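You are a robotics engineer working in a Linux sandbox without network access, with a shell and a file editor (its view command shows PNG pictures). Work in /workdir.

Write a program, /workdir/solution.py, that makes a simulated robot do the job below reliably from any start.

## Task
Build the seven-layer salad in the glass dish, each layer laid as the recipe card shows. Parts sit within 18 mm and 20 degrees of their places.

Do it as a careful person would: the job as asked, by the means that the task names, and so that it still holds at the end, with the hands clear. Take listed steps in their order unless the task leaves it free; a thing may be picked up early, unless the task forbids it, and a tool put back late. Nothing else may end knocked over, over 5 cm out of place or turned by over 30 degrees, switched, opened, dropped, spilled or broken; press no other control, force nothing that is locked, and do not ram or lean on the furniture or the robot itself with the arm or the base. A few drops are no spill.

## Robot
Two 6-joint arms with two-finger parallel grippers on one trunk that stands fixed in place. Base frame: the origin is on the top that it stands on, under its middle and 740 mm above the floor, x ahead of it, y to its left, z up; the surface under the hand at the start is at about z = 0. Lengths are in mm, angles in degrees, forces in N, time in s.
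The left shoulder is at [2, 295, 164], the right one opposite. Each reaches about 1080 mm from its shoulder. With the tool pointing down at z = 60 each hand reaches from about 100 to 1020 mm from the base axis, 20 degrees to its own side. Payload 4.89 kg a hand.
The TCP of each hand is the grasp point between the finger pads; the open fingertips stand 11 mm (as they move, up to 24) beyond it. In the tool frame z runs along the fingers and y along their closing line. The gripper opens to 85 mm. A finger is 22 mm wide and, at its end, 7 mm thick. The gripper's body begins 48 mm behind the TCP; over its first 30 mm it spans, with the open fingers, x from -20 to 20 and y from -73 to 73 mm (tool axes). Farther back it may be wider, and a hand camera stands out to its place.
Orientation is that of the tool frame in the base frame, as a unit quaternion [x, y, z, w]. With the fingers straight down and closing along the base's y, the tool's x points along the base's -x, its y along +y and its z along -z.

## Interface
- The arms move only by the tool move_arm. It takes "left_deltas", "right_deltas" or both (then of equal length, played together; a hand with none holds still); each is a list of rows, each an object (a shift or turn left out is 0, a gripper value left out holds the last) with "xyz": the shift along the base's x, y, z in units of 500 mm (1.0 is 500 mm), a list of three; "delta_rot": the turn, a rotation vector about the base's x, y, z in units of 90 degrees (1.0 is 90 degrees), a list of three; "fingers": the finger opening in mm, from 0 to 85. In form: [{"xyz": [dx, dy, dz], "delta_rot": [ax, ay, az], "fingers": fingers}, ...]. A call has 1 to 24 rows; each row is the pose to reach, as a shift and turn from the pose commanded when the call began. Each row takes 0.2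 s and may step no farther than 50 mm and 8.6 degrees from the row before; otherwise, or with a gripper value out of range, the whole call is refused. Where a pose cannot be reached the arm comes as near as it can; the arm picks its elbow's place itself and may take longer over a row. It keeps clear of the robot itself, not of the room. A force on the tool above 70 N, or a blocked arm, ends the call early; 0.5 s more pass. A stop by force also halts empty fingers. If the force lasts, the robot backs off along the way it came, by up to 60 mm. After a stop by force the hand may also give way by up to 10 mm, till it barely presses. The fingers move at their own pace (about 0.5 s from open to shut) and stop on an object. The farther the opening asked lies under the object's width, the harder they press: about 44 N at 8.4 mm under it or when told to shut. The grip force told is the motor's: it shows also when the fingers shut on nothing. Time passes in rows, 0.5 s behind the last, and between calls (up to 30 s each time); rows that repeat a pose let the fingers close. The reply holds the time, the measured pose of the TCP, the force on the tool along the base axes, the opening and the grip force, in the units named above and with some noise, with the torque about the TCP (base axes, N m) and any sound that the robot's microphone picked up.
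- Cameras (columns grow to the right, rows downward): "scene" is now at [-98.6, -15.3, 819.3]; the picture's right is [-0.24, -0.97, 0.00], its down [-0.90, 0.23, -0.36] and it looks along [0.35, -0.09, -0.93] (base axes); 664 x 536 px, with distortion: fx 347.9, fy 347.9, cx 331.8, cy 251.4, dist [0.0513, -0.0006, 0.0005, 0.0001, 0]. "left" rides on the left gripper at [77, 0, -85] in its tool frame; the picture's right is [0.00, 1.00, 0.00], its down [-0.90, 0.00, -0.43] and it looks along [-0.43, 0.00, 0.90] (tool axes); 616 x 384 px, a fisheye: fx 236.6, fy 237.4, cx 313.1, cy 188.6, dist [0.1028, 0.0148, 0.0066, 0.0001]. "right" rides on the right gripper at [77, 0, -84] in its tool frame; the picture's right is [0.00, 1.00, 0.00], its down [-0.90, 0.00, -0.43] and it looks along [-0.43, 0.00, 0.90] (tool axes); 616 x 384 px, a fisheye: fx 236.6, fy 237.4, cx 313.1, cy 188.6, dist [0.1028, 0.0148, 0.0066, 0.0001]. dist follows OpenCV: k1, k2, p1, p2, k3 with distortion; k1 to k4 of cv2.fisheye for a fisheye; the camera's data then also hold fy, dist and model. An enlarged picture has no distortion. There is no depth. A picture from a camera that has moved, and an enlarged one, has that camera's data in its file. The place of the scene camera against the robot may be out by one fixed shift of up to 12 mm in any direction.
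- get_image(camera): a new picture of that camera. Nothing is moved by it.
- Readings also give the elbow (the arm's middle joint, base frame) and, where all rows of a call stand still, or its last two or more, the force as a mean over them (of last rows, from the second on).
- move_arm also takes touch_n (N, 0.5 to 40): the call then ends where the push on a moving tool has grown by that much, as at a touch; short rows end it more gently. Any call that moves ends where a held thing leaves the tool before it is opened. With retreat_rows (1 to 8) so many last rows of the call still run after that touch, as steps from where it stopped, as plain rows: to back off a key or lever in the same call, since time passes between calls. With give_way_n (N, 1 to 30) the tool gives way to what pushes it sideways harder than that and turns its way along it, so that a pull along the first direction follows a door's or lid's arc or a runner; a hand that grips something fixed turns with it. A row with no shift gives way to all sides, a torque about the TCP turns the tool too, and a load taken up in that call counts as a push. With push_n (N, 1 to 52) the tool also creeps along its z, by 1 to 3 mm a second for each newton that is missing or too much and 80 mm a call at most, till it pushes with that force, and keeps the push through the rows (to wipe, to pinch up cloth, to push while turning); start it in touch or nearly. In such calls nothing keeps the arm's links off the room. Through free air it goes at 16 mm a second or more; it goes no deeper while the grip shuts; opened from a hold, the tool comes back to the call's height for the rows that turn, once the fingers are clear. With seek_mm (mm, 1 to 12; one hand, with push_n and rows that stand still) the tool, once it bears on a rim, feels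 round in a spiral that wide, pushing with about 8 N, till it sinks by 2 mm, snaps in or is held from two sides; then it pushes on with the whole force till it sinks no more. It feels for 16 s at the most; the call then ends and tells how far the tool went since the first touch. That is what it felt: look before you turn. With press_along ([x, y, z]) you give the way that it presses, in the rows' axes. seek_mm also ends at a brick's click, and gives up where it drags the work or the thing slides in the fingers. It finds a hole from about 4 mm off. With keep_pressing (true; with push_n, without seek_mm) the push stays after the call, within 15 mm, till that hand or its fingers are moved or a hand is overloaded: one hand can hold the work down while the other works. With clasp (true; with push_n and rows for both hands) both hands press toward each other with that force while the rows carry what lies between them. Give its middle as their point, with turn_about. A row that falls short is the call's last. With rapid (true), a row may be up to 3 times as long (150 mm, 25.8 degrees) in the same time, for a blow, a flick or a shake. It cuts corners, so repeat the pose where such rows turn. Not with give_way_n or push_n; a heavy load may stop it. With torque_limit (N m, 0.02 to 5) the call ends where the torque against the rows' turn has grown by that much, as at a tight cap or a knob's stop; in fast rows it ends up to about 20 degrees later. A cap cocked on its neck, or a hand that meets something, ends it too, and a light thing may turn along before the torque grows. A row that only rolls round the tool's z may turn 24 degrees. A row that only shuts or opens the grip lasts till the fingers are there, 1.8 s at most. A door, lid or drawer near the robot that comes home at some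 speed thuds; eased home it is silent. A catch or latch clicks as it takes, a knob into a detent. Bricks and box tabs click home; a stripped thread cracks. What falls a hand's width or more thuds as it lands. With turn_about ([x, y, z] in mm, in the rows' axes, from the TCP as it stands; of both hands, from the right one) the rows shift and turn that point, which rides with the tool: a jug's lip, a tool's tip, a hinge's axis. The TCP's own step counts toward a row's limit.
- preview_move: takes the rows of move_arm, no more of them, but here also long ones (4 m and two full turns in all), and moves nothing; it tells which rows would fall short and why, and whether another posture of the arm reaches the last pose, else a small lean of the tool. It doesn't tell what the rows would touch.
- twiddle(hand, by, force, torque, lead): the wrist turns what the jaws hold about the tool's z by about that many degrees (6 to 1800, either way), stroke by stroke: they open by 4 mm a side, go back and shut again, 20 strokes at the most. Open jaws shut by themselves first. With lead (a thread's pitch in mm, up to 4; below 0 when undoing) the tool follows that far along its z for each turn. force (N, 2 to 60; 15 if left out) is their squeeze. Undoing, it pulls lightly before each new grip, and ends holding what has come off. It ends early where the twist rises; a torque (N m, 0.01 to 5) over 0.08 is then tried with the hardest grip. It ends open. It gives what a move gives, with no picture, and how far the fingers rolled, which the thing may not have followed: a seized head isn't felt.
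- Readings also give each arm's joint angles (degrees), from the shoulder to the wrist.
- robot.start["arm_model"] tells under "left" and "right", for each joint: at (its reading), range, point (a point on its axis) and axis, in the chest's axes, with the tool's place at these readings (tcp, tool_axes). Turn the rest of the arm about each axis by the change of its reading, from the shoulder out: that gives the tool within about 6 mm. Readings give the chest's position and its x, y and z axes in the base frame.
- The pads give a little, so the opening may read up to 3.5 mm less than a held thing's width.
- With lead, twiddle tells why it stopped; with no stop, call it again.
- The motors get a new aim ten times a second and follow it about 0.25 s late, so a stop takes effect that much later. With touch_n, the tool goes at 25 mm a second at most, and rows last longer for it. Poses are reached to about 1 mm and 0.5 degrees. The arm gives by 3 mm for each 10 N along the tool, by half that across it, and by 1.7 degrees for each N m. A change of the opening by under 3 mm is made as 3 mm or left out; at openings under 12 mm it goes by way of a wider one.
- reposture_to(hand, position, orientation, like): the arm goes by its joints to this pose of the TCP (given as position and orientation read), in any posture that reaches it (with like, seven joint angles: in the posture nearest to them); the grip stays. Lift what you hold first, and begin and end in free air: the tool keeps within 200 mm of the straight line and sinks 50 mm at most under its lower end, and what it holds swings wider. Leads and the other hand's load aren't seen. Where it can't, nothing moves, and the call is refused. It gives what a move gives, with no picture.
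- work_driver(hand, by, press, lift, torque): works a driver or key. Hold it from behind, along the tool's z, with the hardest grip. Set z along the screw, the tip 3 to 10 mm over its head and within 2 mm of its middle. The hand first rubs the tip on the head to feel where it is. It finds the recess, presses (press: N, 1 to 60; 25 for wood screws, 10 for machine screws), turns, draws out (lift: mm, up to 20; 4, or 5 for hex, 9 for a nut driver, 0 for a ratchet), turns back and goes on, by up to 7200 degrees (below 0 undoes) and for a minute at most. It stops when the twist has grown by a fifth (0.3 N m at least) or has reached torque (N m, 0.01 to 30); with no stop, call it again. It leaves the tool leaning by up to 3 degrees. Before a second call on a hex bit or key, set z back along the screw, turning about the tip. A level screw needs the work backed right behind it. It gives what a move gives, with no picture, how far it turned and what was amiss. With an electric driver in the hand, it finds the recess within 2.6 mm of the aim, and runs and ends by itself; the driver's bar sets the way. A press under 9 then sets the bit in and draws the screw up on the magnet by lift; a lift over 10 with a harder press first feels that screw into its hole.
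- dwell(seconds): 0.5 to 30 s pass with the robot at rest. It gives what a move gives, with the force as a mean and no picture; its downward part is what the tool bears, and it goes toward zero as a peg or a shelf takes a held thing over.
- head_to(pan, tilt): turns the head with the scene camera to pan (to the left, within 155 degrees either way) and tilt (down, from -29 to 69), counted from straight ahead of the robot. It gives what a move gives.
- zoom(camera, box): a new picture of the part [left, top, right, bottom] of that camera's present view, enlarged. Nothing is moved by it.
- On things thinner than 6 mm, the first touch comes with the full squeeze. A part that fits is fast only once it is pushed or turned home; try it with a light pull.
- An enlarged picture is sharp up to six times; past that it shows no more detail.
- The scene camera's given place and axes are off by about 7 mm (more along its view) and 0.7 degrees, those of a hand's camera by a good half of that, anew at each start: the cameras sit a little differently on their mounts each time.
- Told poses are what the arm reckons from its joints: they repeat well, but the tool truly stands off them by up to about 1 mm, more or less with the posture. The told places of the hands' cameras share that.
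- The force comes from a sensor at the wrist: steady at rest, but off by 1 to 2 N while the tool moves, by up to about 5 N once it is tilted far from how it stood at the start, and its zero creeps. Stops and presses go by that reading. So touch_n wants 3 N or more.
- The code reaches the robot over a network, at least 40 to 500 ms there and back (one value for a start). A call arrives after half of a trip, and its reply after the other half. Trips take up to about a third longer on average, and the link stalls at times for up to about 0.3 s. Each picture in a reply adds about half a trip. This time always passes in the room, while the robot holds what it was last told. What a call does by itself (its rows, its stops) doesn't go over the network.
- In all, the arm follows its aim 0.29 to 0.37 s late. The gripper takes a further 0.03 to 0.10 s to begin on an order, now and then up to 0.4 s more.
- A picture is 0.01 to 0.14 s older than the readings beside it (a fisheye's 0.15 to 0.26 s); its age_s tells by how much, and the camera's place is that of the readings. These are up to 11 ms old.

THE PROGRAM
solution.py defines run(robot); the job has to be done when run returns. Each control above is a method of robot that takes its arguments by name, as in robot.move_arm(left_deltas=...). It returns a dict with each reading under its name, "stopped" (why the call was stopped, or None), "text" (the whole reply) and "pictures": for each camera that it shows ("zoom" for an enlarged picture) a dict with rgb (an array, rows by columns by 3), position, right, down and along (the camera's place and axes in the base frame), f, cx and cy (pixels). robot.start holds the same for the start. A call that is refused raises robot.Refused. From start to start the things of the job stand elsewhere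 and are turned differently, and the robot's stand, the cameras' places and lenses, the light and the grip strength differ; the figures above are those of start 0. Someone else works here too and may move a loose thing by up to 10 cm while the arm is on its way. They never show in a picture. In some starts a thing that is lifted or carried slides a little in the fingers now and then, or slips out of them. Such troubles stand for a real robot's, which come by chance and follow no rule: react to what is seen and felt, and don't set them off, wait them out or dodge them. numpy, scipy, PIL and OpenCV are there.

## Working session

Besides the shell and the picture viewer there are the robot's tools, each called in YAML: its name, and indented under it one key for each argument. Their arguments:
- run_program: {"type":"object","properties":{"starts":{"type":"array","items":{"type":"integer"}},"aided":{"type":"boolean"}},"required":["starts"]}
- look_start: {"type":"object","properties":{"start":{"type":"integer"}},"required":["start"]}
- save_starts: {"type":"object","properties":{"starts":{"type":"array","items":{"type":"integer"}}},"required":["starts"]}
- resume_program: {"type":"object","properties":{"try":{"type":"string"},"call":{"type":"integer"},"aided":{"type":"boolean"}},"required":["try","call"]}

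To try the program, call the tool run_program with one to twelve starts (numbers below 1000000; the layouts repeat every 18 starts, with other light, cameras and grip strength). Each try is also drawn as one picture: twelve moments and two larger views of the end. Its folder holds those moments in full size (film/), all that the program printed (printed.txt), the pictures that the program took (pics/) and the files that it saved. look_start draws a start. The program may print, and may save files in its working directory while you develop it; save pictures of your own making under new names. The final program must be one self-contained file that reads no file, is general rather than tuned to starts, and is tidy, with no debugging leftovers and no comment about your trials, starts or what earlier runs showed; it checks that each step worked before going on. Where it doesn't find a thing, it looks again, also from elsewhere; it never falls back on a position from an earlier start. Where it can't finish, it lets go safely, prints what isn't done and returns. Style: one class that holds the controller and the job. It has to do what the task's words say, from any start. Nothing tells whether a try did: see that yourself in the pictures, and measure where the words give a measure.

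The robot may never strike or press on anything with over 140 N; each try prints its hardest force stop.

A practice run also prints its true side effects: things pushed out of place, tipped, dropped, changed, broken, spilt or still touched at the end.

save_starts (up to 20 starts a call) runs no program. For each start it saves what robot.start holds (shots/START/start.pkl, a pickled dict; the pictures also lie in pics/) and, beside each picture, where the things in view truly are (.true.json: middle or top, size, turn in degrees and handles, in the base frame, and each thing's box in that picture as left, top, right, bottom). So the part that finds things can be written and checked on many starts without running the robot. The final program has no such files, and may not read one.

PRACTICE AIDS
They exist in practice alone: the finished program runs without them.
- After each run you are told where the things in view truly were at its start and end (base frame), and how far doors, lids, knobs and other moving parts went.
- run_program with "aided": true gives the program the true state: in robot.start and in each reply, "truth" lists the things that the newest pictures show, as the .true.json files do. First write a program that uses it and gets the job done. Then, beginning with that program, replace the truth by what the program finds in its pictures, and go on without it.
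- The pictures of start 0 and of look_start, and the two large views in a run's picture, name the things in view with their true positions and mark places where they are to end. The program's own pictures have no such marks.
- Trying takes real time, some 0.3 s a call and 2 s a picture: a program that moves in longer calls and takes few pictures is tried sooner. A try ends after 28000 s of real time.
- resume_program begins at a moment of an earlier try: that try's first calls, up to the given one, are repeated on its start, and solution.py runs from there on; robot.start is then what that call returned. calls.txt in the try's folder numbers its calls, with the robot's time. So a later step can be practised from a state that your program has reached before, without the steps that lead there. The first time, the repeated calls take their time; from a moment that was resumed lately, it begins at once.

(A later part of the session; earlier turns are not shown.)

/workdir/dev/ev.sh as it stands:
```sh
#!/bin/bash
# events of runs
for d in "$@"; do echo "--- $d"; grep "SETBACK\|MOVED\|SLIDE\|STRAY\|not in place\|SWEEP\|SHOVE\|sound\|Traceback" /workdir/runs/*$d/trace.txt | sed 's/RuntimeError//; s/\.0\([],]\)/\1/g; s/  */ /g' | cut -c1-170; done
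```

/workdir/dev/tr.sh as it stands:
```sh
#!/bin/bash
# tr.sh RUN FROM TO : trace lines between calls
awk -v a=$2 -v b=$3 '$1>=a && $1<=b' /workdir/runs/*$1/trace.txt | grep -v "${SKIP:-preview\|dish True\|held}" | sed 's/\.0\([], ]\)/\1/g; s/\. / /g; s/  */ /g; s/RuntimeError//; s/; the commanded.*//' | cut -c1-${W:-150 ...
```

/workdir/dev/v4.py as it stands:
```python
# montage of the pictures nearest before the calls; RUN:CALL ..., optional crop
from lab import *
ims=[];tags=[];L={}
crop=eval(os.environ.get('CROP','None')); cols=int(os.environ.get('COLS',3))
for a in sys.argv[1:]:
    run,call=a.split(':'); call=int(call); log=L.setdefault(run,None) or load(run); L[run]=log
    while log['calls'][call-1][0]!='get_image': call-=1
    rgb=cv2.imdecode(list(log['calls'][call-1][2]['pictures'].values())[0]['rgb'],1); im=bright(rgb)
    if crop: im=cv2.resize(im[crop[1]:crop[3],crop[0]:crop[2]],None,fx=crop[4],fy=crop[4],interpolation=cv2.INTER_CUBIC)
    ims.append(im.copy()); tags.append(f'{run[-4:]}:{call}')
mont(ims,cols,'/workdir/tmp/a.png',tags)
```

run_program:
  starts: [1043,1029,1031,1032,1034,1035,1036,1037,1038,1040,1041]
  aided: true

```text
start 1043: the program ran to its end; ended at 885 s after 953 calls; force stops 0; side effects: none; picture: runs/020_start1043/film.png
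truly, at the start (base frame, mm): glass dish middle [281.0, 115.0, 40.0], turned -90.0 degrees; iceberg slab middle [411.0, 480.0, 22.0], turned 64.0 degrees; cauliflower slice middle [354.0, 280.0, 18.0], turned -106.0 degrees; cauliflower slice middle [237.0, 289.0, 18.0], turned 164.0 degrees; onion slice middle [395.0, -91.0, 17.0], turned -95.0 degrees; onion slice middle [311.0, -97.0, 17.0], turned 63.0 degrees; celery stick middle [323.0, 418.0, 18.0], turned -88.0 degrees; celery stick middle [253.0, 409.0, 18.0], turned -91.0 degrees; pea pod middle [251.0, -157.0, 18.0], turned -101.0 degrees; pea pod middle [248.0, -297.0, 18.0], turned -37.0 degrees; pea pod middle [320.0, -15.0, 6.0], turned -94.0 degrees; cheddar slice middle [437.0, -236.0, 15.0], turned -13.0 degrees; bacon rasher middle [324.0, -223.0, 16.0], turned -94.0 degrees; bacon rasher middle [182.0, 474.0, 4.0], turned 94.0 degrees; recipe card middle [595.0, 89.0, 133.0], turned -90.0 degrees; prep board middle [317.0, 369.0, 6.0], turned -87.0 degrees
truly, at the end (base frame, mm): glass dish middle [281.0, 115.0, 40.0], turned -90.0 degrees; iceberg slab middle [281.0, 115.0, 16.0], turned 89.0 degrees; cauliflower slice middle [280.0, 79.0, 32.0], turned -90.0 degrees; cauliflower slice middle [281.0, 149.0, 32.0], turned -91.0 degrees; celery stick middle [263.0, 113.0, 53.0], turned -90.0 degrees; celery stick middle [299.0, 114.0, 53.0], turned -90.0 degrees; bacon rasher middle [182.0, 474.0, 4.0], turned 94.0 degrees; prep board middle [317.0, 369.0, 6.0], turned -87.0 degrees
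Setback: the lettuce slipped out.
Setback: the right hand has no free grip on the bacon.
Setback: the right hand has no free grip on the bacon.
Setback: the right hand has no free grip on the bacon.
Setback: the right hand has no free grip on the bacon.
Setback: the right hand has no free grip on the bacon.
Setback: the right hand has no free grip on the bacon.
Setback: the right hand has no free grip on the bacon.
Setback: the left hand has no free grip on the bacon.
Setback: the right hand has no free grip on the bacon.
Setback: the left hand has no free grip on the bacon.
Setback: the right hand has no free grip on the bacon.
Setback: the left hand has no free grip on the bacon.
Setback: the right hand has no free grip on the bacon.
Setback: the left hand has no free grip on the bacon.
Setback: the right hand has no free grip on the bacon.
Setback: the left hand has no free grip on the bacon.
Not done: the bacon layer and those above it.
Setback: the left arm fell short.

start 1029: the program ran to its end; ended at 593 s after 469 calls; force stops 0; side effects: none; picture: runs/020_start1029/film.png
truly, at the start (base frame, mm): glass dish middle [289.0, 5.0, 40.0], turned -90.0 degrees; iceberg slab middle [437.0, 331.0, 22.0], turned -32.0 degrees; cauliflower slice middle [384.0, 150.0, 18.0], turned 159.0 degrees; cauliflower slice middle [289.0, 153.0, 18.0], turned -161.0 degrees; onion slice middle [441.0, -191.0, 14.0], turned -78.0 degrees; onion slice middle [330.0, -154.0, 17.0], turned 65.0 degrees; celery stick middle [328.0, 318.0, 18.0], turned -91.0 degrees; celery stick middle [273.0, 312.0, 18.0], turned -89.0 degrees; pea pod middle [226.0, -389.0, 18.0], turned 71.0 degrees; pea pod middle [245.0, -297.0, 18.0], turned -89.0 degrees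; pea pod middle [270.0, -219.0, 18.0], turned -3.0 degrees; cheddar slice middle [437.0, -322.0, 15.0], turned -112.0 degrees; bacon rasher middle [324.0, -304.0, 16.0], turned -90.0 degrees; bacon rasher middle [89.0, 158.0, 4.0], turned 105.0 degrees; recipe card middle [593.0, -11.0, 133.0], turned -92.0 degrees; prep board middle [319.0, -258.0, 6.0], turned -91.0 degrees
truly, at the end (base frame, mm): glass dish middle [289.0, 5.0, 40.0], turned -90.0 degrees; iceberg slab middle [290.0, 5.0, 16.0], turned -90.0 degrees; cauliflower slice middle [289.0, 39.0, 32.0], turned -91.0 degrees; cauliflower slice middle [289.0, -31.0, 32.0], turned -85.0 degrees; onion slice middle [288.0, -31.0, 42.0], turned -77.0 degrees; onion slice middle [288.0, 38.0, 42.0], turned 106.0 degrees; celery stick middle [272.0, 7.0, 53.0], turned -90.0 degrees; celery stick middle [307.0, 5.0, 53.0], turned -90.0 degrees; pea pod middle [289.0, 3.0, 64.0], turned -90.0 degrees; pea pod middle [288.0, -37.0, 64.0], turned -90.0 degrees; pea pod middle [289.0, 50.0, 64.0], turned -90.0 degrees; cheddar slice middle [286.0, 4.0, 74.0], turned -90.0 degrees; bacon rasher middle [307.0, 4.0, 82.0], turned -90.0 degrees; bacon rasher middle [271.0, 4.0, 82.0], turned 90.0 degrees

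start 1031: the program ran to its end; ended at 565 s after 518 calls; force stops 0; side effects: none; picture: runs/020_start1031/film.png
truly, at the start (base frame, mm): glass dish middle [292.0, -61.0, 40.0], turned 15.0 degrees; iceberg slab middle [439.0, 307.0, 22.0], turned 82.0 degrees; cauliflower slice middle [429.0, 73.0, 18.0], turned 50.0 degrees; cauliflower slice middle [241.0, 93.0, 18.0], turned -104.0 degrees; onion slice middle [402.0, -239.0, 17.0], turned -67.0 degrees; onion slice middle [265.0, -278.0, 17.0], turned 141.0 degrees; celery stick middle [351.0, 118.0, 18.0], turned -94.0 degrees; celery stick middle [266.0, 229.0, 18.0], turned 75.0 degrees; pea pod middle [256.0, -345.0, 18.0], turned -102.0 degrees; pea pod middle [416.0, -378.0, 18.0], turned 15.0 degrees; pea pod middle [262.0, -483.0, 18.0], turned -8.0 degrees; cheddar slice middle [419.0, -491.0, 16.0], turned 145.0 degrees; bacon rasher middle [329.0, -412.0, 16.0], turned -95.0 degrees; bacon rasher middle [49.0, 250.0, 4.0], turned -52.0 degrees; recipe card middle [594.0, -39.0, 133.0], turned -92.0 degrees; prep board middle [327.0, 184.0, 6.0], turned -91.0 degrees
truly, at the end (base frame, mm): glass dish middle [292.0, -61.0, 40.0], turned 15.0 degrees; iceberg slab middle [292.0, -62.0, 16.0], turned 15.0 degrees; cauliflower slice middle [257.0, -70.0, 32.0], turned 14.0 degrees; onion slice middle [326.0, -51.0, 42.0], turned -52.0 degrees; onion slice middle [256.0, -70.0, 42.0], turned 156.0 degrees; celery stick middle [286.0, -45.0, 53.0], turned -165.0 degrees; celery stick middle [297.0, -79.0, 53.0], turned 15.0 degrees; pea pod middle [331.0, -50.0, 64.0], turned 15.0 degrees; pea pod middle [250.0, -73.0, 64.0], turned 15.0 degrees; pea pod middle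 [291.0, -62.0, 64.0], turned 16.0 degrees; cheddar slice middle [291.0, -62.0, 74.0], turned -165.0 degrees; bacon rasher middle [288.0, -43.0, 82.0], turned -165.0 degrees; bacon rasher middle [296.0, -79.0, 82.0], turned 15.0 degrees
Setback: the pea pod is no longer where it was seen.
Setback: the right hand has no free grip on the pea pod.

start 1032: the program ran to its end; ended at 600 s after 467 calls; force stops 0; side effects: none; picture: runs/020_start1032/film.png
truly, at the start (base frame, mm): glass dish middle [234.0, -50.0, 40.0], turned -97.0 degrees; iceberg slab middle [354.0, 334.0, 22.0], turned -99.0 degrees; cauliflower slice middle [348.0, 199.0, 18.0], turned 170.0 degrees; cauliflower slice middle [202.0, 158.0, 18.0], turned -134.0 degrees; onion slice middle [374.0, -225.0, 17.0], turned 128.0 degrees; onion slice middle [177.0, -251.0, 17.0], turned -56.0 degrees; celery stick middle [283.0, 287.0, 18.0], turned -100.0 degrees; celery stick middle [189.0, 296.0, 18.0], turned -133.0 degrees; pea pod middle [372.0, -295.0, 18.0], turned -96.0 degrees; pea pod middle [198.0, -351.0, 18.0], turned -87.0 degrees; pea pod middle [243.0, -450.0, 18.0], turned 82.0 degrees; cheddar slice middle [373.0, -410.0, 16.0], turned 78.0 degrees; bacon rasher middle [287.0, -272.0, 16.0], turned 88.0 degrees; bacon rasher middle [80.0, 142.0, 10.0], turned -171.0 degrees; recipe card middle [539.0, -17.0, 133.0], turned -90.0 degrees; prep board middle [271.0, -310.0, 6.0], turned -89.0 degrees
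truly, at the end (base frame, mm): glass dish middle [234.0, -50.0, 40.0], turned -97.0 degrees; iceberg slab middle [234.0, -51.0, 16.0], turned -97.0 degrees; cauliflower slice middle [239.0, -15.0, 32.0], turned -99.0 degrees; cauliflower slice middle [229.0, -85.0, 32.0], turned -99.0 degrees; onion slice middle [237.0, -15.0, 42.0], turned 122.0 degrees; onion slice middle [230.0, -86.0, 42.0], turned -63.0 degrees; celery stick middle [252.0, -53.0, 53.0], turned -98.0 degrees; celery stick middle [216.0, -49.0, 53.0], turned -97.0 degrees; pea pod middle [239.0, -8.0, 64.0], turned -97.0 degrees; pea pod middle [229.0, -91.0, 64.0], turned -97.0 degrees; pea pod middle [234.0, -50.0, 64.0], turned -97.0 degrees; cheddar slice middle [234.0, -49.0, 74.0], turned 83.0 degrees; bacon rasher middle [251.0, -52.0, 82.0], turned 83.0 degrees; bacon rasher middle [217.0, -47.0, 82.0], turned -97.0 degrees
Setback: the cauliflower is no longer where it was seen.

start 1034: the program ran to its end; ended at 617 s after 380 calls; force stops 0; side effects: none; picture: runs/020_start1034/film.png
truly, at the start (base frame, mm): glass dish middle [261.0, 15.0, 40.0], turned -160.0 degrees; iceberg slab middle [409.0, 354.0, 22.0], turned -109.0 degrees; cauliflower slice middle [421.0, 138.0, 18.0], turned 78.0 degrees; cauliflower slice middle [264.0, 154.0, 18.0], turned -97.0 degrees; onion slice middle [425.0, -132.0, 17.0], turned 32.0 degrees; onion slice middle [272.0, -112.0, 14.0], turned 93.0 degrees; celery stick middle [328.0, 318.0, 18.0], turned -91.0 degrees; celery stick middle [272.0, 419.0, 17.0], turned -80.0 degrees; pea pod middle [327.0, -197.0, 18.0], turned 55.0 degrees; pea pod middle [246.0, -300.0, 18.0], turned -88.0 degrees; pea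 pod middle [237.0, -370.0, 18.0], turned 110.0 degrees; cheddar slice middle [436.0, -323.0, 16.0], turned 28.0 degrees; bacon rasher middle [325.0, -305.0, 16.0], turned -89.0 degrees; bacon rasher middle [131.0, 202.0, 4.0], turned -150.0 degrees; recipe card middle [590.0, 39.0, 133.0], turned -93.0 degrees; prep board middle [319.0, 270.0, 6.0], turned -90.0 degrees
truly, at the end (base frame, mm): glass dish middle [261.0, 15.0, 40.0], turned -160.0 degrees; iceberg slab middle [262.0, 14.0, 16.0], turned -160.0 degrees; cauliflower slice middle [296.0, 27.0, 32.0], turned 19.0 degrees; cauliflower slice middle [228.0, 2.0, 32.0], turned 19.0 degrees; onion slice middle [297.0, 25.0, 42.0], turned 52.0 degrees; onion slice middle [228.0, 2.0, 42.0], turned 84.0 degrees; celery stick middle [264.0, 57.0, 12.0], turned -160.0 degrees; celery stick middle [265.0, -2.0, 53.0], turned -160.0 degrees; pea pod middle [327.0, -197.0, 18.0], turned 55.0 degrees; pea pod middle [246.0, -300.0, 18.0], turned -88.0 degrees; pea pod middle [237.0, -370.0, 18.0], turned 110.0 degrees; cheddar slice middle [436.0, -323.0, 16.0], turned 28.0 degrees; bacon rasher middle [325.0, -305.0, 16.0], turned -89.0 degrees; bacon rasher middle [131.0, 202.0, 4.0], turned -150.0 degrees
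Setback: the celery does not go down into the dish.
Setback: the celery slipped out.
Setback: the right hand has no free grip on the celery.
Setback: the right hand has no free grip on the celery.
Setback: the two views of the celery do not agree.
Setback: the two views of the celery do not agree.
Setback: the two views of the celery do not agree.
Setback: the two views of the celery do not agree.
Setback: the left hand has no free grip on the celery.
Setback: the left hand has no free grip on the celery.
Setback: the two views of the celery do not agree.
Setback: the two views of the celery do not agree.
Setback: the left hand has no free grip on the celery.
Setback: the left hand has no free grip on the celery.
Setback: the two views of the celery do not agree.
Not done: the celery layer and those above it.

start 1035: the program ran to its end; ended at 459 s after 361 calls; force stops 0; side effects: none; picture: runs/020_start1035/film.png
truly, at the start (base frame, mm): glass dish middle [200.0, 17.0, 40.0], turned -3.0 degrees; iceberg slab middle [386.0, 435.0, 22.0], turned 21.0 degrees; cauliflower slice middle [339.0, 280.0, 18.0], turned -114.0 degrees; cauliflower slice middle [395.0, 178.0, 15.0], turned -9.0 degrees; onion slice middle [305.0, -114.0, 17.0], turned 22.0 degrees; onion slice middle [211.0, -115.0, 17.0], turned 123.0 degrees; celery stick middle [278.0, 368.0, 18.0], turned -91.0 degrees; celery stick middle [223.0, 362.0, 18.0], turned -89.0 degrees; pea pod middle [199.0, -223.0, 18.0], turned -91.0 degrees; pea pod middle [203.0, -277.0, 18.0], turned -83.0 degrees; pea pod middle [212.0, -351.0, 18.0], turned 34.0 degrees; cheddar slice middle [387.0, -341.0, 16.0], turned 35.0 degrees; bacon rasher middle [282.0, -276.0, 16.0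], turned -84.0 degrees; bacon rasher middle [5.0, 193.0, 4.0], turned -103.0 degrees; recipe card middle [558.0, 99.0, 133.0], turned -90.0 degrees; prep board middle [269.0, 320.0, 6.0], turned -90.0 degrees
truly, at the end (base frame, mm): glass dish middle [200.0, 17.0, 40.0], turned -3.0 degrees; iceberg slab middle [201.0, 17.0, 16.0], turned -4.0 degrees; cauliflower slice middle [165.0, 19.0, 32.0], turned -5.0 degrees; cauliflower slice middle [238.0, 16.0, 32.0], turned -5.0 degrees; onion slice middle [165.0, 19.0, 42.0], turned 19.0 degrees; onion slice middle [236.0, 16.0, 42.0], turned 120.0 degrees; celery stick middle [200.0, -1.0, 53.0], turned -4.0 degrees; celery stick middle [200.0, 157.0, 6.0], turned -15.0 degrees; pea pod middle [199.0, -223.0, 18.0], turned -91.0 degrees; pea pod middle [203.0, -277.0, 18.0], turned -83.0 degrees; pea pod middle [212.0, -351.0, 18.0], turned 34.0 degrees; cheddar slice middle [387.0, -341.0, 16.0], turned 35.0 degrees; bacon rasher middle [282.0, -276.0, 16.0], turned -84.0 degrees; bacon rasher middle [5.0, 193.0, 4.0], turned -103.0 degrees
Setback: the celery slipped out.
Setback: the two views of the celery do not agree.
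Setback: the two views of the celery do not agree.
Setback: the two views of the celery do not agree.
Setback: the two views of the celery do not agree.
Setback: the two views of the celery do not agree.
Setback: the two views of the celery do not agree.
Setback: the two views of the celery do not agree.
Setback: the two views of the celery do not agree.
Setback: the two views of the celery do not agree.
Setback: the two views of the celery do not agree.
Setback: the two views of the celery do not agree.
Setback: the two views of the celery do not agree.
Setback: the two views of the celery do not agree.
Setback: the two views of the celery do not agree.
Not done: the celery layer and those above it.

start 1036: the program ran to its end; ended at 567 s after 454 calls; force stops 0; side effects: none; picture: runs/020_start1036/film.png
truly, at the start (base frame, mm): glass dish middle [293.0, 21.0, 40.0], turned -92.0 degrees; iceberg slab middle [428.0, 328.0, 22.0], turned 175.0 degrees; cauliflower slice middle [386.0, 178.0, 18.0], turned -70.0 degrees; cauliflower slice middle [303.0, 184.0, 18.0], turned -86.0 degrees; onion slice middle [347.0, -177.0, 17.0], turned -4.0 degrees; onion slice middle [398.0, -256.0, 17.0], turned 23.0 degrees; celery stick middle [328.0, 318.0, 18.0], turned -91.0 degrees; celery stick middle [273.0, 312.0, 18.0], turned -89.0 degrees; pea pod middle [276.0, -187.0, 18.0], turned 5.0 degrees; pea pod middle [239.0, -295.0, 18.0], turned -87.0 degrees; pea pod middle [263.0, -363.0, 18.0], turned 173.0 degrees; cheddar slice middle [399.0, -395.0, 16.0], turned -67.0 degrees; bacon rasher middle [318.0, -299.0, 16.0], turned -88.0 degrees; bacon rasher middle [164.0, 134.0, 4.0], turned -100.0 degrees; recipe card middle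 [549.0, -62.0, 133.0], turned -89.0 degrees; prep board middle [319.0, 270.0, 6.0], turned -90.0 degrees
truly, at the end (base frame, mm): glass dish middle [293.0, 21.0, 40.0], turned -92.0 degrees; iceberg slab middle [294.0, 20.0, 16.0], turned 88.0 degrees; cauliflower slice middle [294.0, 54.0, 32.0], turned -94.0 degrees; cauliflower slice middle [293.0, -18.0, 32.0], turned -91.0 degrees; onion slice middle [293.0, 57.0, 42.0], turned -7.0 degrees; onion slice middle [291.0, -13.0, 42.0], turned 20.0 degrees; celery stick middle [278.0, 23.0, 53.0], turned -92.0 degrees; celery stick middle [313.0, 20.0, 53.0], turned -92.0 degrees; pea pod middle [295.0, 62.0, 64.0], turned -92.0 degrees; pea pod middle [291.0, -19.0, 64.0], turned -92.0 degrees; pea pod middle [294.0, 21.0, 64.0], turned -93.0 degrees; cheddar slice middle [292.0, 20.0, 74.0], turned -92.0 degrees; bacon rasher middle [312.0, 21.0, 82.0], turned -92.0 degrees; bacon rasher middle [276.0, 21.0, 82.0], turned -92.0 degrees

start 1037: the program ran to its end; ended at 827 s after 663 calls; force stops 0; side effects: none; picture: runs/020_start1037/film.png
truly, at the start (base frame, mm): glass dish middle [251.0, -81.0, 40.0], turned -26.0 degrees; iceberg slab middle [438.0, 242.0, 22.0], turned -28.0 degrees; cauliflower slice middle [402.0, 107.0, 18.0], turned -20.0 degrees; cauliflower slice middle [267.0, 78.0, 18.0], turned -125.0 degrees; onion slice middle [366.0, -250.0, 17.0], turned -46.0 degrees; onion slice middle [227.0, -253.0, 17.0], turned 58.0 degrees; celery stick middle [328.0, 218.0, 18.0], turned -91.0 degrees; celery stick middle [235.0, 225.0, 18.0], turned -61.0 degrees; pea pod middle [245.0, -323.0, 18.0], turned -98.0 degrees; pea pod middle [328.0, -479.0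, 18.0], turned 108.0 degrees; pea pod middle [253.0, -375.0, 18.0], turned -126.0 degrees; cheddar slice middle [396.0, -386.0, 16.0], turned -93.0 degrees; bacon rasher middle [322.0, -384.0, 16.0], turned -91.0 degrees; bacon rasher middle [146.0, 239.0, 4.0], turned -106.0 degrees; recipe card middle [595.0, -50.0, 133.0], turned -91.0 degrees; prep board middle [317.0, -339.0, 6.0], turned -92.0 degrees
truly, at the end (base frame, mm): glass dish middle [252.0, -79.0, 40.0], turned -25.0 degrees; iceberg slab middle [252.0, -78.0, 16.0], turned -26.0 degrees; cauliflower slice middle [285.0, -96.0, 32.0], turned -27.0 degrees; cauliflower slice middle [219.0, -64.0, 32.0], turned -27.0 degrees; onion slice middle [221.0, -65.0, 42.0], turned -52.0 degrees; celery stick middle [245.0, -96.0, 53.0], turned 156.0 degrees; celery stick middle [259.0, -63.0, 53.0], turned -25.0 degrees; pea pod middle [291.0, -98.0, 64.0], turned -25.0 degrees; pea pod middle [214.0, -62.0, 64.0], turned -25.0 degrees; pea pod middle [253.0, -81.0, 64.0], turned -25.0 degrees; cheddar slice middle [253.0, -79.0, 74.0], turned -25.0 degrees; bacon rasher middle [260.0, -63.0, 82.0], turned -25.0 degrees; bacon rasher middle [243.0, -96.0, 82.0], turned -25.0 degrees
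Setback: the lettuce is no longer where it was seen.
Setback: the onion slipped out.
Setback: the right hand has no free grip on the onion.
Setback: the right hand has no free grip on the onion.
Setback: the cheddar slipped out.
Setback: the cheddar slipped out.
Setback: the cheddar slipped out.

start 1038: the program ran to its end; ended at 562 s after 441 calls; force stops 0; side effects: none; picture: runs/020_start1038/film.png
truly, at the start (base frame, mm): glass dish middle [251.0, -85.0, 40.0], turned 8.0 degrees; iceberg slab middle [431.0, 208.0, 22.0], turned 167.0 degrees; cauliflower slice middle [350.0, 75.0, 18.0], turned 86.0 degrees; cauliflower slice middle [255.0, 50.0, 18.0], turned 59.0 degrees; onion slice middle [432.0, -233.0, 17.0], turned 64.0 degrees; onion slice middle [300.0, -225.0, 17.0], turned -102.0 degrees; celery stick middle [320.0, 318.0, 17.0], turned 100.0 degrees; celery stick middle [273.0, 212.0, 18.0], turned -89.0 degrees; pea pod middle [246.0, -346.0, 18.0], turned -96.0 degrees; pea pod middle [246.0, -400.0, 18.0], turned -88.0 degrees; pea pod middle [322.0, -426.0, 18.0], turned 176.0 degrees; cheddar slice middle [441.0, -390.0, 15.0], turned -33.0 degrees; bacon rasher middle [337.0, -305.0, 16.0], turned -1.0 degrees; bacon rasher middle [91.0, 154.0, 4.0], turned 58.0 degrees; recipe card middle [586.0, -72.0, 133.0], turned -89.0 degrees; prep board middle [319.0, 170.0, 6.0], turned -90.0 degrees
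truly, at the end (base frame, mm): glass dish middle [251.0, -85.0, 40.0], turned 8.0 degrees; iceberg slab middle [252.0, -83.0, 16.0], turned -172.0 degrees; cauliflower slice middle [288.0, -79.0, 32.0], turned 6.0 degrees; cauliflower slice middle [216.0, -89.0, 32.0], turned 6.0 degrees; onion slice middle [286.0, -79.0, 42.0], turned 72.0 degrees; onion slice middle [215.0, -90.0, 42.0], turned -94.0 degrees; celery stick middle [249.0, -67.0, 53.0], turned -172.0 degrees; celery stick middle [254.0, -102.0, 53.0], turned -173.0 degrees; pea pod middle [209.0, -91.0, 64.0], turned 8.0 degrees; pea pod middle [251.0, -84.0, 64.0], turned 8.0 degrees; pea pod middle [293.0, -80.0, 64.0], turned 8.0 degrees; cheddar slice middle [249.0, -85.0, 74.0], turned 8.0 degrees; bacon rasher middle [247.0, -66.0, 82.0], turned 7.0 degrees; bacon rasher middle [252.0, -102.0, 82.0], turned 8.0 degrees

start 1040: the program ran to its end; ended at 718 s after 485 calls; force stops 0; side effects: none; picture: runs/020_start1040/film.png
truly, at the start (base frame, mm): glass dish middle [237.0, -38.0, 40.0], turned -86.0 degrees; iceberg slab middle [392.0, 275.0, 21.0], turned 26.0 degrees; cauliflower slice middle [335.0, 128.0, 18.0], turned -70.0 degrees; cauliflower slice middle [241.0, 135.0, 18.0], turned 48.0 degrees; onion slice middle [339.0, -187.0, 17.0], turned -163.0 degrees; onion slice middle [175.0, -216.0, 17.0], turned -177.0 degrees; celery stick middle [183.0, 304.0, 18.0], turned 91.0 degrees; celery stick middle [223.0, 262.0, 18.0], turned -89.0 degrees; pea pod middle [181.0, -284.0, 18.0], turned -75.0 degrees; pea pod middle [196.0, -350.0, 18.0], turned -88.0 degrees; pea pod middle [226.0, -432.0, 18.0], turned -167.0 degrees; cheddar slice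 middle [352.0, -313.0, 16.0], turned 72.0 degrees; bacon rasher middle [275.0, -355.0, 16.0], turned -89.0 degrees; bacon rasher middle [-32.0, 135.0, 4.0], turned 118.0 degrees; recipe card middle [519.0, -59.0, 133.0], turned -90.0 degrees; prep board middle [269.0, 220.0, 6.0], turned -90.0 degrees
truly, at the end (base frame, mm): glass dish middle [237.0, -38.0, 40.0], turned -86.0 degrees; iceberg slab middle [236.0, -38.0, 16.0], turned 94.0 degrees; cauliflower slice middle [234.0, -2.0, 32.0], turned -87.0 degrees; cauliflower slice middle [240.0, -75.0, 32.0], turned -87.0 degrees; onion slice middle [231.0, -2.0, 42.0], turned -173.0 degrees; celery stick middle [256.0, -37.0, 53.0], turned 94.0 degrees; celery stick middle [220.0, -40.0, 53.0], turned -85.0 degrees; pea pod middle [233.0, 3.0, 64.0], turned -86.0 degrees; pea pod middle [242.0, -82.0, 64.0], turned -86.0 degrees; cheddar slice middle [237.0, -38.0, 74.0], turned 94.0 degrees; bacon rasher middle [256.0, -36.0, 82.0], turned -86.0 degrees; bacon rasher middle [219.0, -40.0, 82.0], turned 94.0 degrees
Setback: the cheddar slipped out.

start 1041: the program ran to its end; ended at 666 s after 469 calls; force stops 0; side effects: none; picture: runs/020_start1041/film.png
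truly, at the start (base frame, mm): glass dish middle [260.0, -48.0, 40.0], turned 0.0 degrees; iceberg slab middle [388.0, 312.0, 21.0], turned -12.0 degrees; cauliflower slice middle [301.0, 83.0, 18.0], turned 48.0 degrees; cauliflower slice middle [391.0, 192.0, 15.0], turned -129.0 degrees; onion slice middle [338.0, -194.0, 17.0], turned -116.0 degrees; onion slice middle [245.0, -239.0, 17.0], turned 9.0 degrees; celery stick middle [230.0, 348.0, 6.0], turned 1.0 degrees; celery stick middle [219.0, 233.0, 18.0], turned -89.0 degrees; pea pod middle [202.0, -310.0, 18.0], turned -90.0 degrees; pea pod middle [208.0, -364.0, 18.0], turned -82.0 degrees; pea pod middle [204.0, -429.0, 18.0], turned -50.0 degrees; cheddar slice middle [361.0, -353.0, 16.0], turned -85.0 degrees; bacon rasher middle [292.0, -429.0, 16.0], turned 104.0 degrees; bacon rasher middle [124.0, 245.0, 12.0], turned -18.0 degrees; recipe card middle [547.0, -32.0, 133.0], turned -89.0 degrees; prep board middle [276.0, -317.0, 6.0], turned -84.0 degrees
truly, at the end (base frame, mm): glass dish middle [260.0, -48.0, 40.0], turned 0.0 degrees; iceberg slab middle [261.0, -48.0, 16.0], turned 0.0 degrees; cauliflower slice middle [224.0, -48.0, 32.0], turned -2.0 degrees; cauliflower slice middle [297.0, -48.0, 32.0], turned -2.0 degrees; onion slice middle [225.0, -49.0, 42.0], turned 9.0 degrees; celery stick middle [259.0, -30.0, 53.0], turned 0.0 degrees; celery stick middle [260.0, -67.0, 53.0], turned 0.0 degrees; pea pod middle [220.0, -47.0, 64.0], turned 0.0 degrees; pea pod middle [302.0, -49.0, 64.0], turned 0.0 degrees; pea pod middle [260.0, -48.0, 64.0], turned 0.0 degrees; cheddar slice middle [260.0, -47.0, 74.0], turned 0.0 degrees; bacon rasher middle [261.0, -31.0, 82.0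], turned -180.0 degrees; bacon rasher middle [261.0, -67.0, 82.0], turned -1.0 degrees
```

```bash
cd /workdir/dev; ./ev.sh 020_start1035 | head -8; n=$(grep -m1 "slipped" ../runs/020_start1035/trace.txt | awk '{print $1}'); W=200 ./tr.sh 020_start1035 $((n-12)) $((n+40))
```

```text
--- 020_start1035
 211 268 SLIDE celery stick [ -0.2 -1.7 -22.3] -> [ -1. -34. -162.6] tilt 179 w 14.7 tcp [182.5 128.1 168.6]
 213 269 SETBACK ('the celery slipped out')
 226 287 SETBACK ('the two views of the celery do not agree')
 265 335 SETBACK ('the two views of the celery do not agree')
 275 351 SETBACK ('the two views of the celery do not agree')
 281 356 SETBACK ('the two views of the celery do not agree')
 290 370 SETBACK ('the two views of the celery do not agree')
 201 253 plan4 [222.6 362 39.4 91 0 0 ] hold [ 0 -0 -21.4 180 0 0 ] open 41 0.1s
 206 261 fingers 14.0-> 18.9 21.1 [-0.2, 0.1, -0.1] z 40.1
 211 268 SLIDE celery stick [ -0.2 -1.7 -22.3] -> [ -1 -34 -162.6] tilt 179 w 14.7 tcp [182.5 128.1 168.6]
 213 269 SETBACK ('the celery slipped out')
 220 282 == celery left [182.4 128.1 6 -30.6 0 0 ]
 226 287 SETBACK ('the two views of the celery do not agree')
 229 296 == celery right [277.5 368.3 18 -91 0 -0 ]
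 235 302 inspect True at [277.8 367.3 18 -91 0 -0 ] ERR [-0.2 -0.7 0 ] yaw 0 tilt 0/0
 236 302 plan4 [277.8 367.3 39.4 89 0 0 ] hold [ -0 0 -21.4 -180 0 0 ] open 41 0.1s
 241 310 fingers 14.0-> 18.9 21 [0.5, -0.1, -0.4] z 40.1
```

```bash
cd /workdir/dev; n=$(grep -m1 "does not go down" ../runs/020_start1034/trace.txt | awk '{print $1}'); W=220 ./tr.sh 020_start1034 $((n-40)) $((n+70))
```

```text
 174 279 laid [-35.3 -0.1 -90.2] ERR [-0.1 0.1 -0.5] yaw -0 tilt 0/0
 174 279 laid [37.8 -2 -0 ] ERR [ 0.2 0.5 -0.5] yaw 0 tilt 0/0
 174 279 == celery left [328.1 317.7 18 -90.9 0 -0 ]
 180 288 inspect True at [328.3 318.4 18 -91.3 0 -0 ] ERR [0.3 0.4 0 ] yaw -0.3 tilt 0/0
 181 288 plan4 [328.3 318.4 39.4 -91.3 0 0 ] hold [ 0 -0 -21.4 -0 0 0 ] open 40 0.1s
 186 299 fingers 14.0-> 18.7 24.7 [0.1, -0.1, 0.3] z 39.9
 195 314 SLIDE celery stick [ 0.1 0.3 -21.5] -> [ 1.1 0.4 -25.6] tilt 15 w 18.7 tcp [246.2 -9.6 94.6]
 196 314 move: stopped in row 9 (left hand): the force on the tool changed by as much as was asked
 203 323 move: stopped in row 9 (left hand): the force on the tool changed by as much as was asked
 210 333 move: stopped in row 9 (left hand): the force on the tool changed by as much as was asked
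 211 335 SETBACK ('the celery does not go down into the dish')
 212 337 SLIDE celery stick [ 0.8 0.4 -25 ] -> [ 74.2 35.1 -115.1] tilt 0 w 15.2 tcp [282.6 135.9 127.8]
 214 339 SETBACK ('the celery slipped out')
 217 342 not in place [19.2 37 1.4] ERR [ 2.4 -0.5 23.9] yaw 1.6 tilt 36/0
 217 342 STRAY at [266.4 56.5 35.9 21.6 14.6 -33 ] ERR [ 2.4 -0.5 23.9] yaw 1.6 tilt 36/0
 233 372 calib right [-3.2 4.3 -3.3 0.2 -0.1 0.3] shift [10.2 -7.9] white [ 9.9 -20.9 0 ] at [260.3 15.5 40 19.6 0 0 ] ERR [-0.7 0.5 0 ] yaw -0.4 tilt 0/0
 233 372 == celery right [266.4 56.5 35.9 21.6 14.6 -33 ]
 239 380 inspect True at [263.4 55.3 18.6 21.5 5.4 0 ] ERR [-0.6 -1.7 6.6] yaw 1.5 tilt 5/0
 239 380 not in place [16.3 36.5 1.8] ERR [-0.6 -1.7 6.6] yaw 1.5 tilt 5/0
 239 380 plan4 none 0.8s
 239 380 SHOVE False celery [263.4 55.3 18.6 21.5] by [0 0 0 0.] ERR [-0.6 -1.7 6.6] yaw 1.5 tilt 5/0
 239 380 plan1.5 none 0.7s
 239 380 plan0 none 0.7s
 239 380 SETBACK ('the right hand has no free grip on the celery')
 239 380 == celery right [263.4 55.3 18.6 21.5 5.4 0 ]
 245 391 inspect True at [264 54.9 20.5 22 7.6 0 ] ERR [ 0 -2.1 8.5] yaw 2 tilt 8/0
 245 391 not in place [16.8 35.9 2.4] ERR [ 0 -2.1 8.5] yaw 2 tilt 8/0
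 245 391 plan4 none 0.7s
 245 391 plan1.5 none 0.7s
 245 391 plan0 none 0.7s
 245 391 SETBACK ('the right hand has no free grip on the celery')
 249 408 == celery left [264 54.9 20.5 22 7.6 0 ]
 255 415 SETBACK ('the two views of the celery do not agree')
 255 415 == celery left [270.5 66.6 -10.5 16.5 -10.9 0 ]
 261 422 SETBACK ('the two views of the celery do not agree')
 265 435 == celery right [277.6 66.1 -5 21.5 5.9 0 ]
 271 441 SETBACK ('the two views of the celery do not agree')
 271 441 == celery right [277 70.6 -14.3 20.3 3.3 0 ]
 277 448 SETBACK ('the two views of the celery do not agree')
 281 461 == celery left [279.8 69.7 -11.5 21.8 9.5 0 ]
```

```bash
cd /workdir/dev; SKIP=zzz W=220 ./tr.sh 020_start1034 186 217; COLS=3 python3 v4.py 020_start1034:189 020_start1034:193 020_start1034:200 020_start1034:217 020_start1035:223 020_start1035:226; cat tr.sh
```

```text
 186 299 fingers 14.0-> 18.7 24.7 [0.1, -0.1, 0.3] z 39.9
 189 303 held [ 1.7 0.3 -21.7 -0 -4.1 0 ] sup 0.88 w 18.7 f 25.3 ERR [-0.7 -1.3 0.3] yaw 0.5 tilt 4/0
 193 308 held [-22.3 0.5 -21.9 -0 -1.5 0 ] sup 0.75 w 18.7 f 25.4 ERR [21 7.7 1.4] yaw 0.3 tilt 3/4
 193 308 dish True sup 0.98 at [261.1 14.8 40 20.1 0 0 ] ERR [ 0.1 -0.2 0 ] yaw 0.1 tilt 0/0
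 195 314 SLIDE celery stick [ 0.1 0.3 -21.5] -> [ 1.1 0.4 -25.6] tilt 15 w 18.7 tcp [246.2 -9.6 94.6]
 196 314 move: stopped in row 9 (left hand): the force on the tool changed by as much as was asked
 200 318 held [-22.3 0.5 -21.9 -0 -1.5 0 ] sup 0.47 w 18.7 f 23.1 ERR [21.2 8 3.8] yaw 1.3 tilt 0/15
 200 318 dish True sup 0.96 at [261.1 14.8 40 20.1 0 0 ] ERR [ 0.1 -0.2 0 ] yaw 0.1 tilt 0/0
 203 323 move: stopped in row 9 (left hand): the force on the tool changed by as much as was asked
 207 327 held [-22.3 0.5 -21.9 -0 -1.5 0 ] sup 0.50 w 18.7 f 23.4 ERR [21.6 7.8 4.6] yaw 0.9 tilt 0/14
 207 327 dish True sup 0.97 at [261.3 15 40 20.1 0 0 ] ERR [ 0.3 -0 0 ] yaw 0.1 tilt 0/0
 210 333 move: stopped in row 9 (left hand): the force on the tool changed by as much as was asked
 211 335 SETBACK ('the celery does not go down into the dish')
 212 337 SLIDE celery stick [ 0.8 0.4 -25 ] -> [ 74.2 35.1 -115.1] tilt 0 w 15.2 tcp [282.6 135.9 127.8]
 213 337 move: stopped in row 5 (left hand): the held thing left the tool
 214 339 SETBACK ('the celery slipped out')
 217 342 dish True sup 0.99 at [261.2 15.1 40 20.2 0 0 ] ERR [0.2 0.1 0 ] yaw 0.2 tilt 0/0
 217 342 not in place [19.2 37 1.4] ERR [ 2.4 -0.5 23.9] yaw 1.6 tilt 36/0
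 217 342 STRAY at [266.4 56.5 35.9 21.6 14.6 -33 ] ERR [ 2.4 -0.5 23.9] yaw 1.6 tilt 36/0
#!/bin/bash
# tr.sh RUN FROM TO : trace lines between calls
awk -v a=$2 -v b=$3 '$1>=a && $1<=b' /workdir/runs/*$1/trace.txt | grep -v "${SKIP:-preview\|dish True\|held}" | sed 's/\.0\([], ]\)/\1/g; s/\. / /g; s/  */ /g; s/RuntimeError//; s/; the commanded.*//' | cut -c1-${W:-150}
```

View /workdir/tmp/a.png

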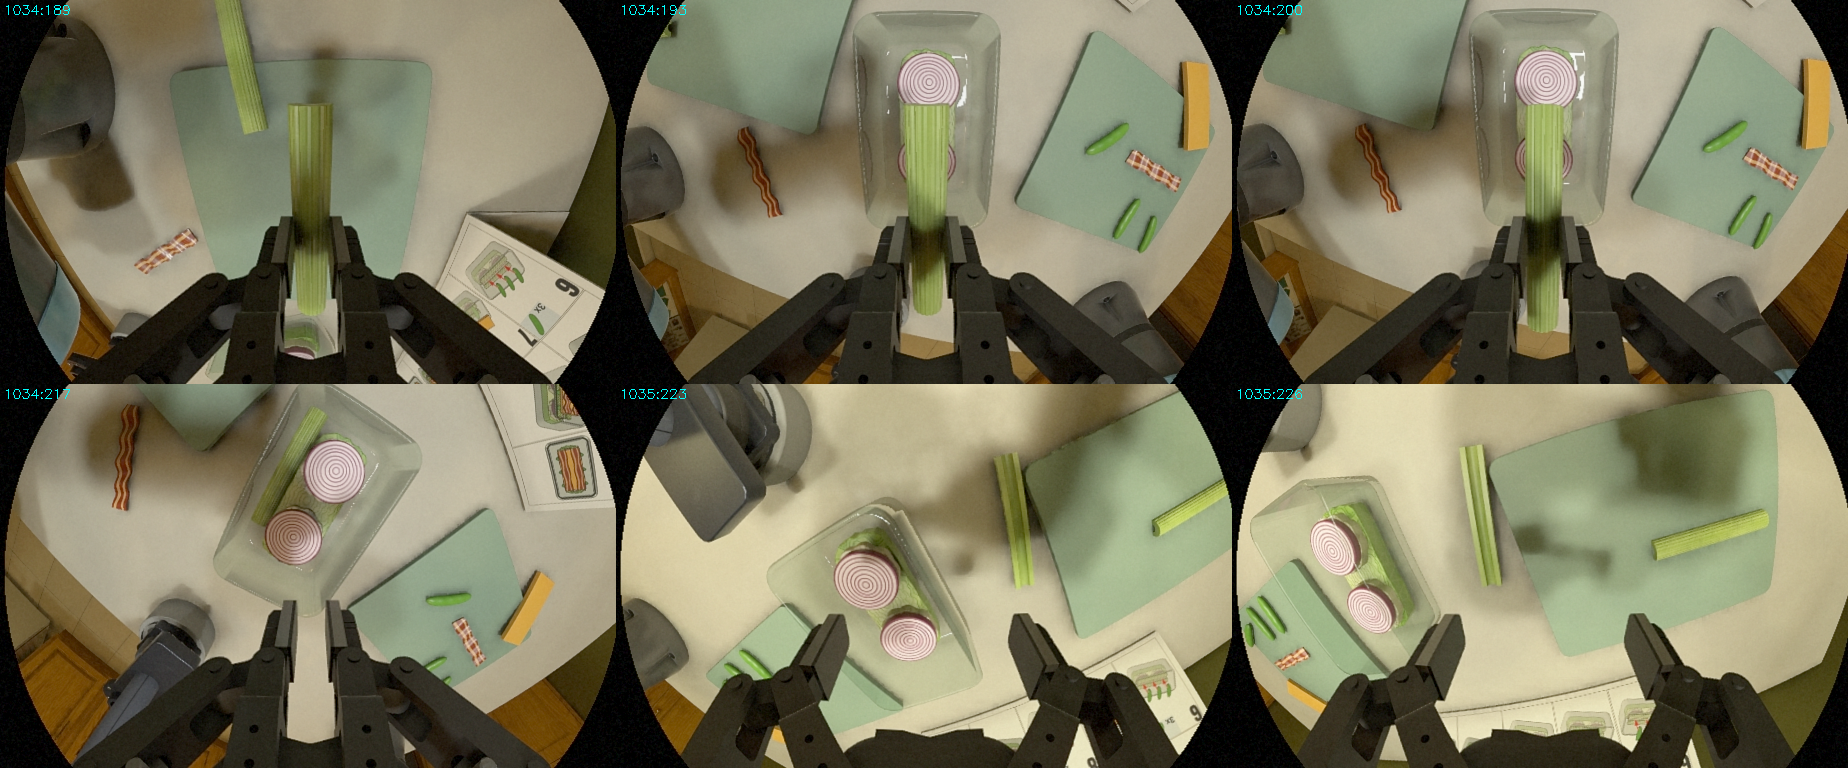

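```bash
cd /workdir/runs; for f in 0*/trace.txt; do grep -h "SLIDE" $f | sed "s|^|${f%%/*} |; s/  */ /g" | cut -c1-170; done; ls -d 0*_start* | wc -l
```

```text
011_start1015 247 363 SLIDE celery stick [ 0.6 0.2 -21.3] -> [ -46.6 31.6 -135. ] tilt 0 w 10.8 tcp [322.4 150.7 152.9]
013_start1013 293 364 SLIDE celery stick [ -1.1 0.6 -21.1] -> [ 3.1 1.7 -117.2] tilt 0 w 9.4 tcp [350.4 119.4 135.2]
015_start1019 41 72 SLIDE iceberg slab [ 0.6 -0. -22.2] -> [ 0.8 0.9 -27.2] tilt 1 w 54.8 tcp [284.8 -97.3 185.2]
015_start1019 71 113 SLIDE cauliflower slice [ 0.5 0.2 -18.8] -> [ 3.7 -0.2 -18.7] tilt 1 w 50.0 tcp [267.3 77.8 134.7]
015_start1020 314 434 SLIDE pea pod [ -0.6 -0.4 -21.3] -> [ 18.6 -40. -130.5] tilt 0 w 6.1 tcp [ 249.8 -286. 148.5]
015_start1020 441 600 SLIDE cheddar slice [ -0.2 -0.1 -18.7] -> [ -0.1 -0.1 -21.6] tilt 1 w 49.0 tcp [288.1 -79.9 184.6]
018_start1027 172 286 SLIDE onion slice [ -0.5 -1. -18.7] -> [ 2. -0.8 -20.3] tilt 1 w 52.8 tcp [ 395.9 -123.1 135.3]
020_start1029 44 65 SLIDE iceberg slab [ -0.2 -0.1 -22. ] -> [ -0.4 -0.1 -25.8] tilt 1 w 56.0 tcp [289. 4.7 127.8]
020_start1034 195 314 SLIDE celery stick [ 0.1 0.3 -21.5] -> [ 1.1 0.4 -25.6] tilt 15 w 18.7 tcp [246.2 -9.6 94.6]
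020_start1034 212 337 SLIDE celery stick [ 0.8 0.4 -25. ] -> [ 74.2 35.1 -115.1] tilt 0 w 15.2 tcp [282.6 135.9 127.8]
020_start1035 211 268 SLIDE celery stick [ -0.2 -1.7 -22.3] -> [ -1. -34. -162.6] tilt 179 w 14.7 tcp [182.5 128.1 168.6]
020_start1037 192 271 SLIDE onion slice [ -1. -0.2 -20.5] -> [ -75.5 35.3 -127.9] tilt 0 w 49.2 tcp [ 263. -119.5 179.4]
020_start1037 522 626 SLIDE cheddar slice [ 0.5 -0.1 -18.8] -> [ -34.4 -10.6 -137.8] tilt 14 w 50.4 tcp [ 313.2 -288.6 160.7]
020_start1040 37 69 SLIDE iceberg slab [ 0.5 -0.4 -22.8] -> [ -0.5 0.1 -28.1] tilt 9 w 55.7 tcp [395.2 273.8 134.8]
020_start1040 382 570 SLIDE cheddar slice [ -0.4 -0.4 -18.2] -> [ -55.9 -49. -150.1] tilt 0 w 49.9 tcp [ 257.6 -167.8 165.5]
020_start1043 41 61 SLIDE iceberg slab [ 0.7 -0.3 -21.8] -> [ 1.1 3.8 -189.5] tilt 0 w 50.4 tcp [360.9 78.9 199.5]
56
```

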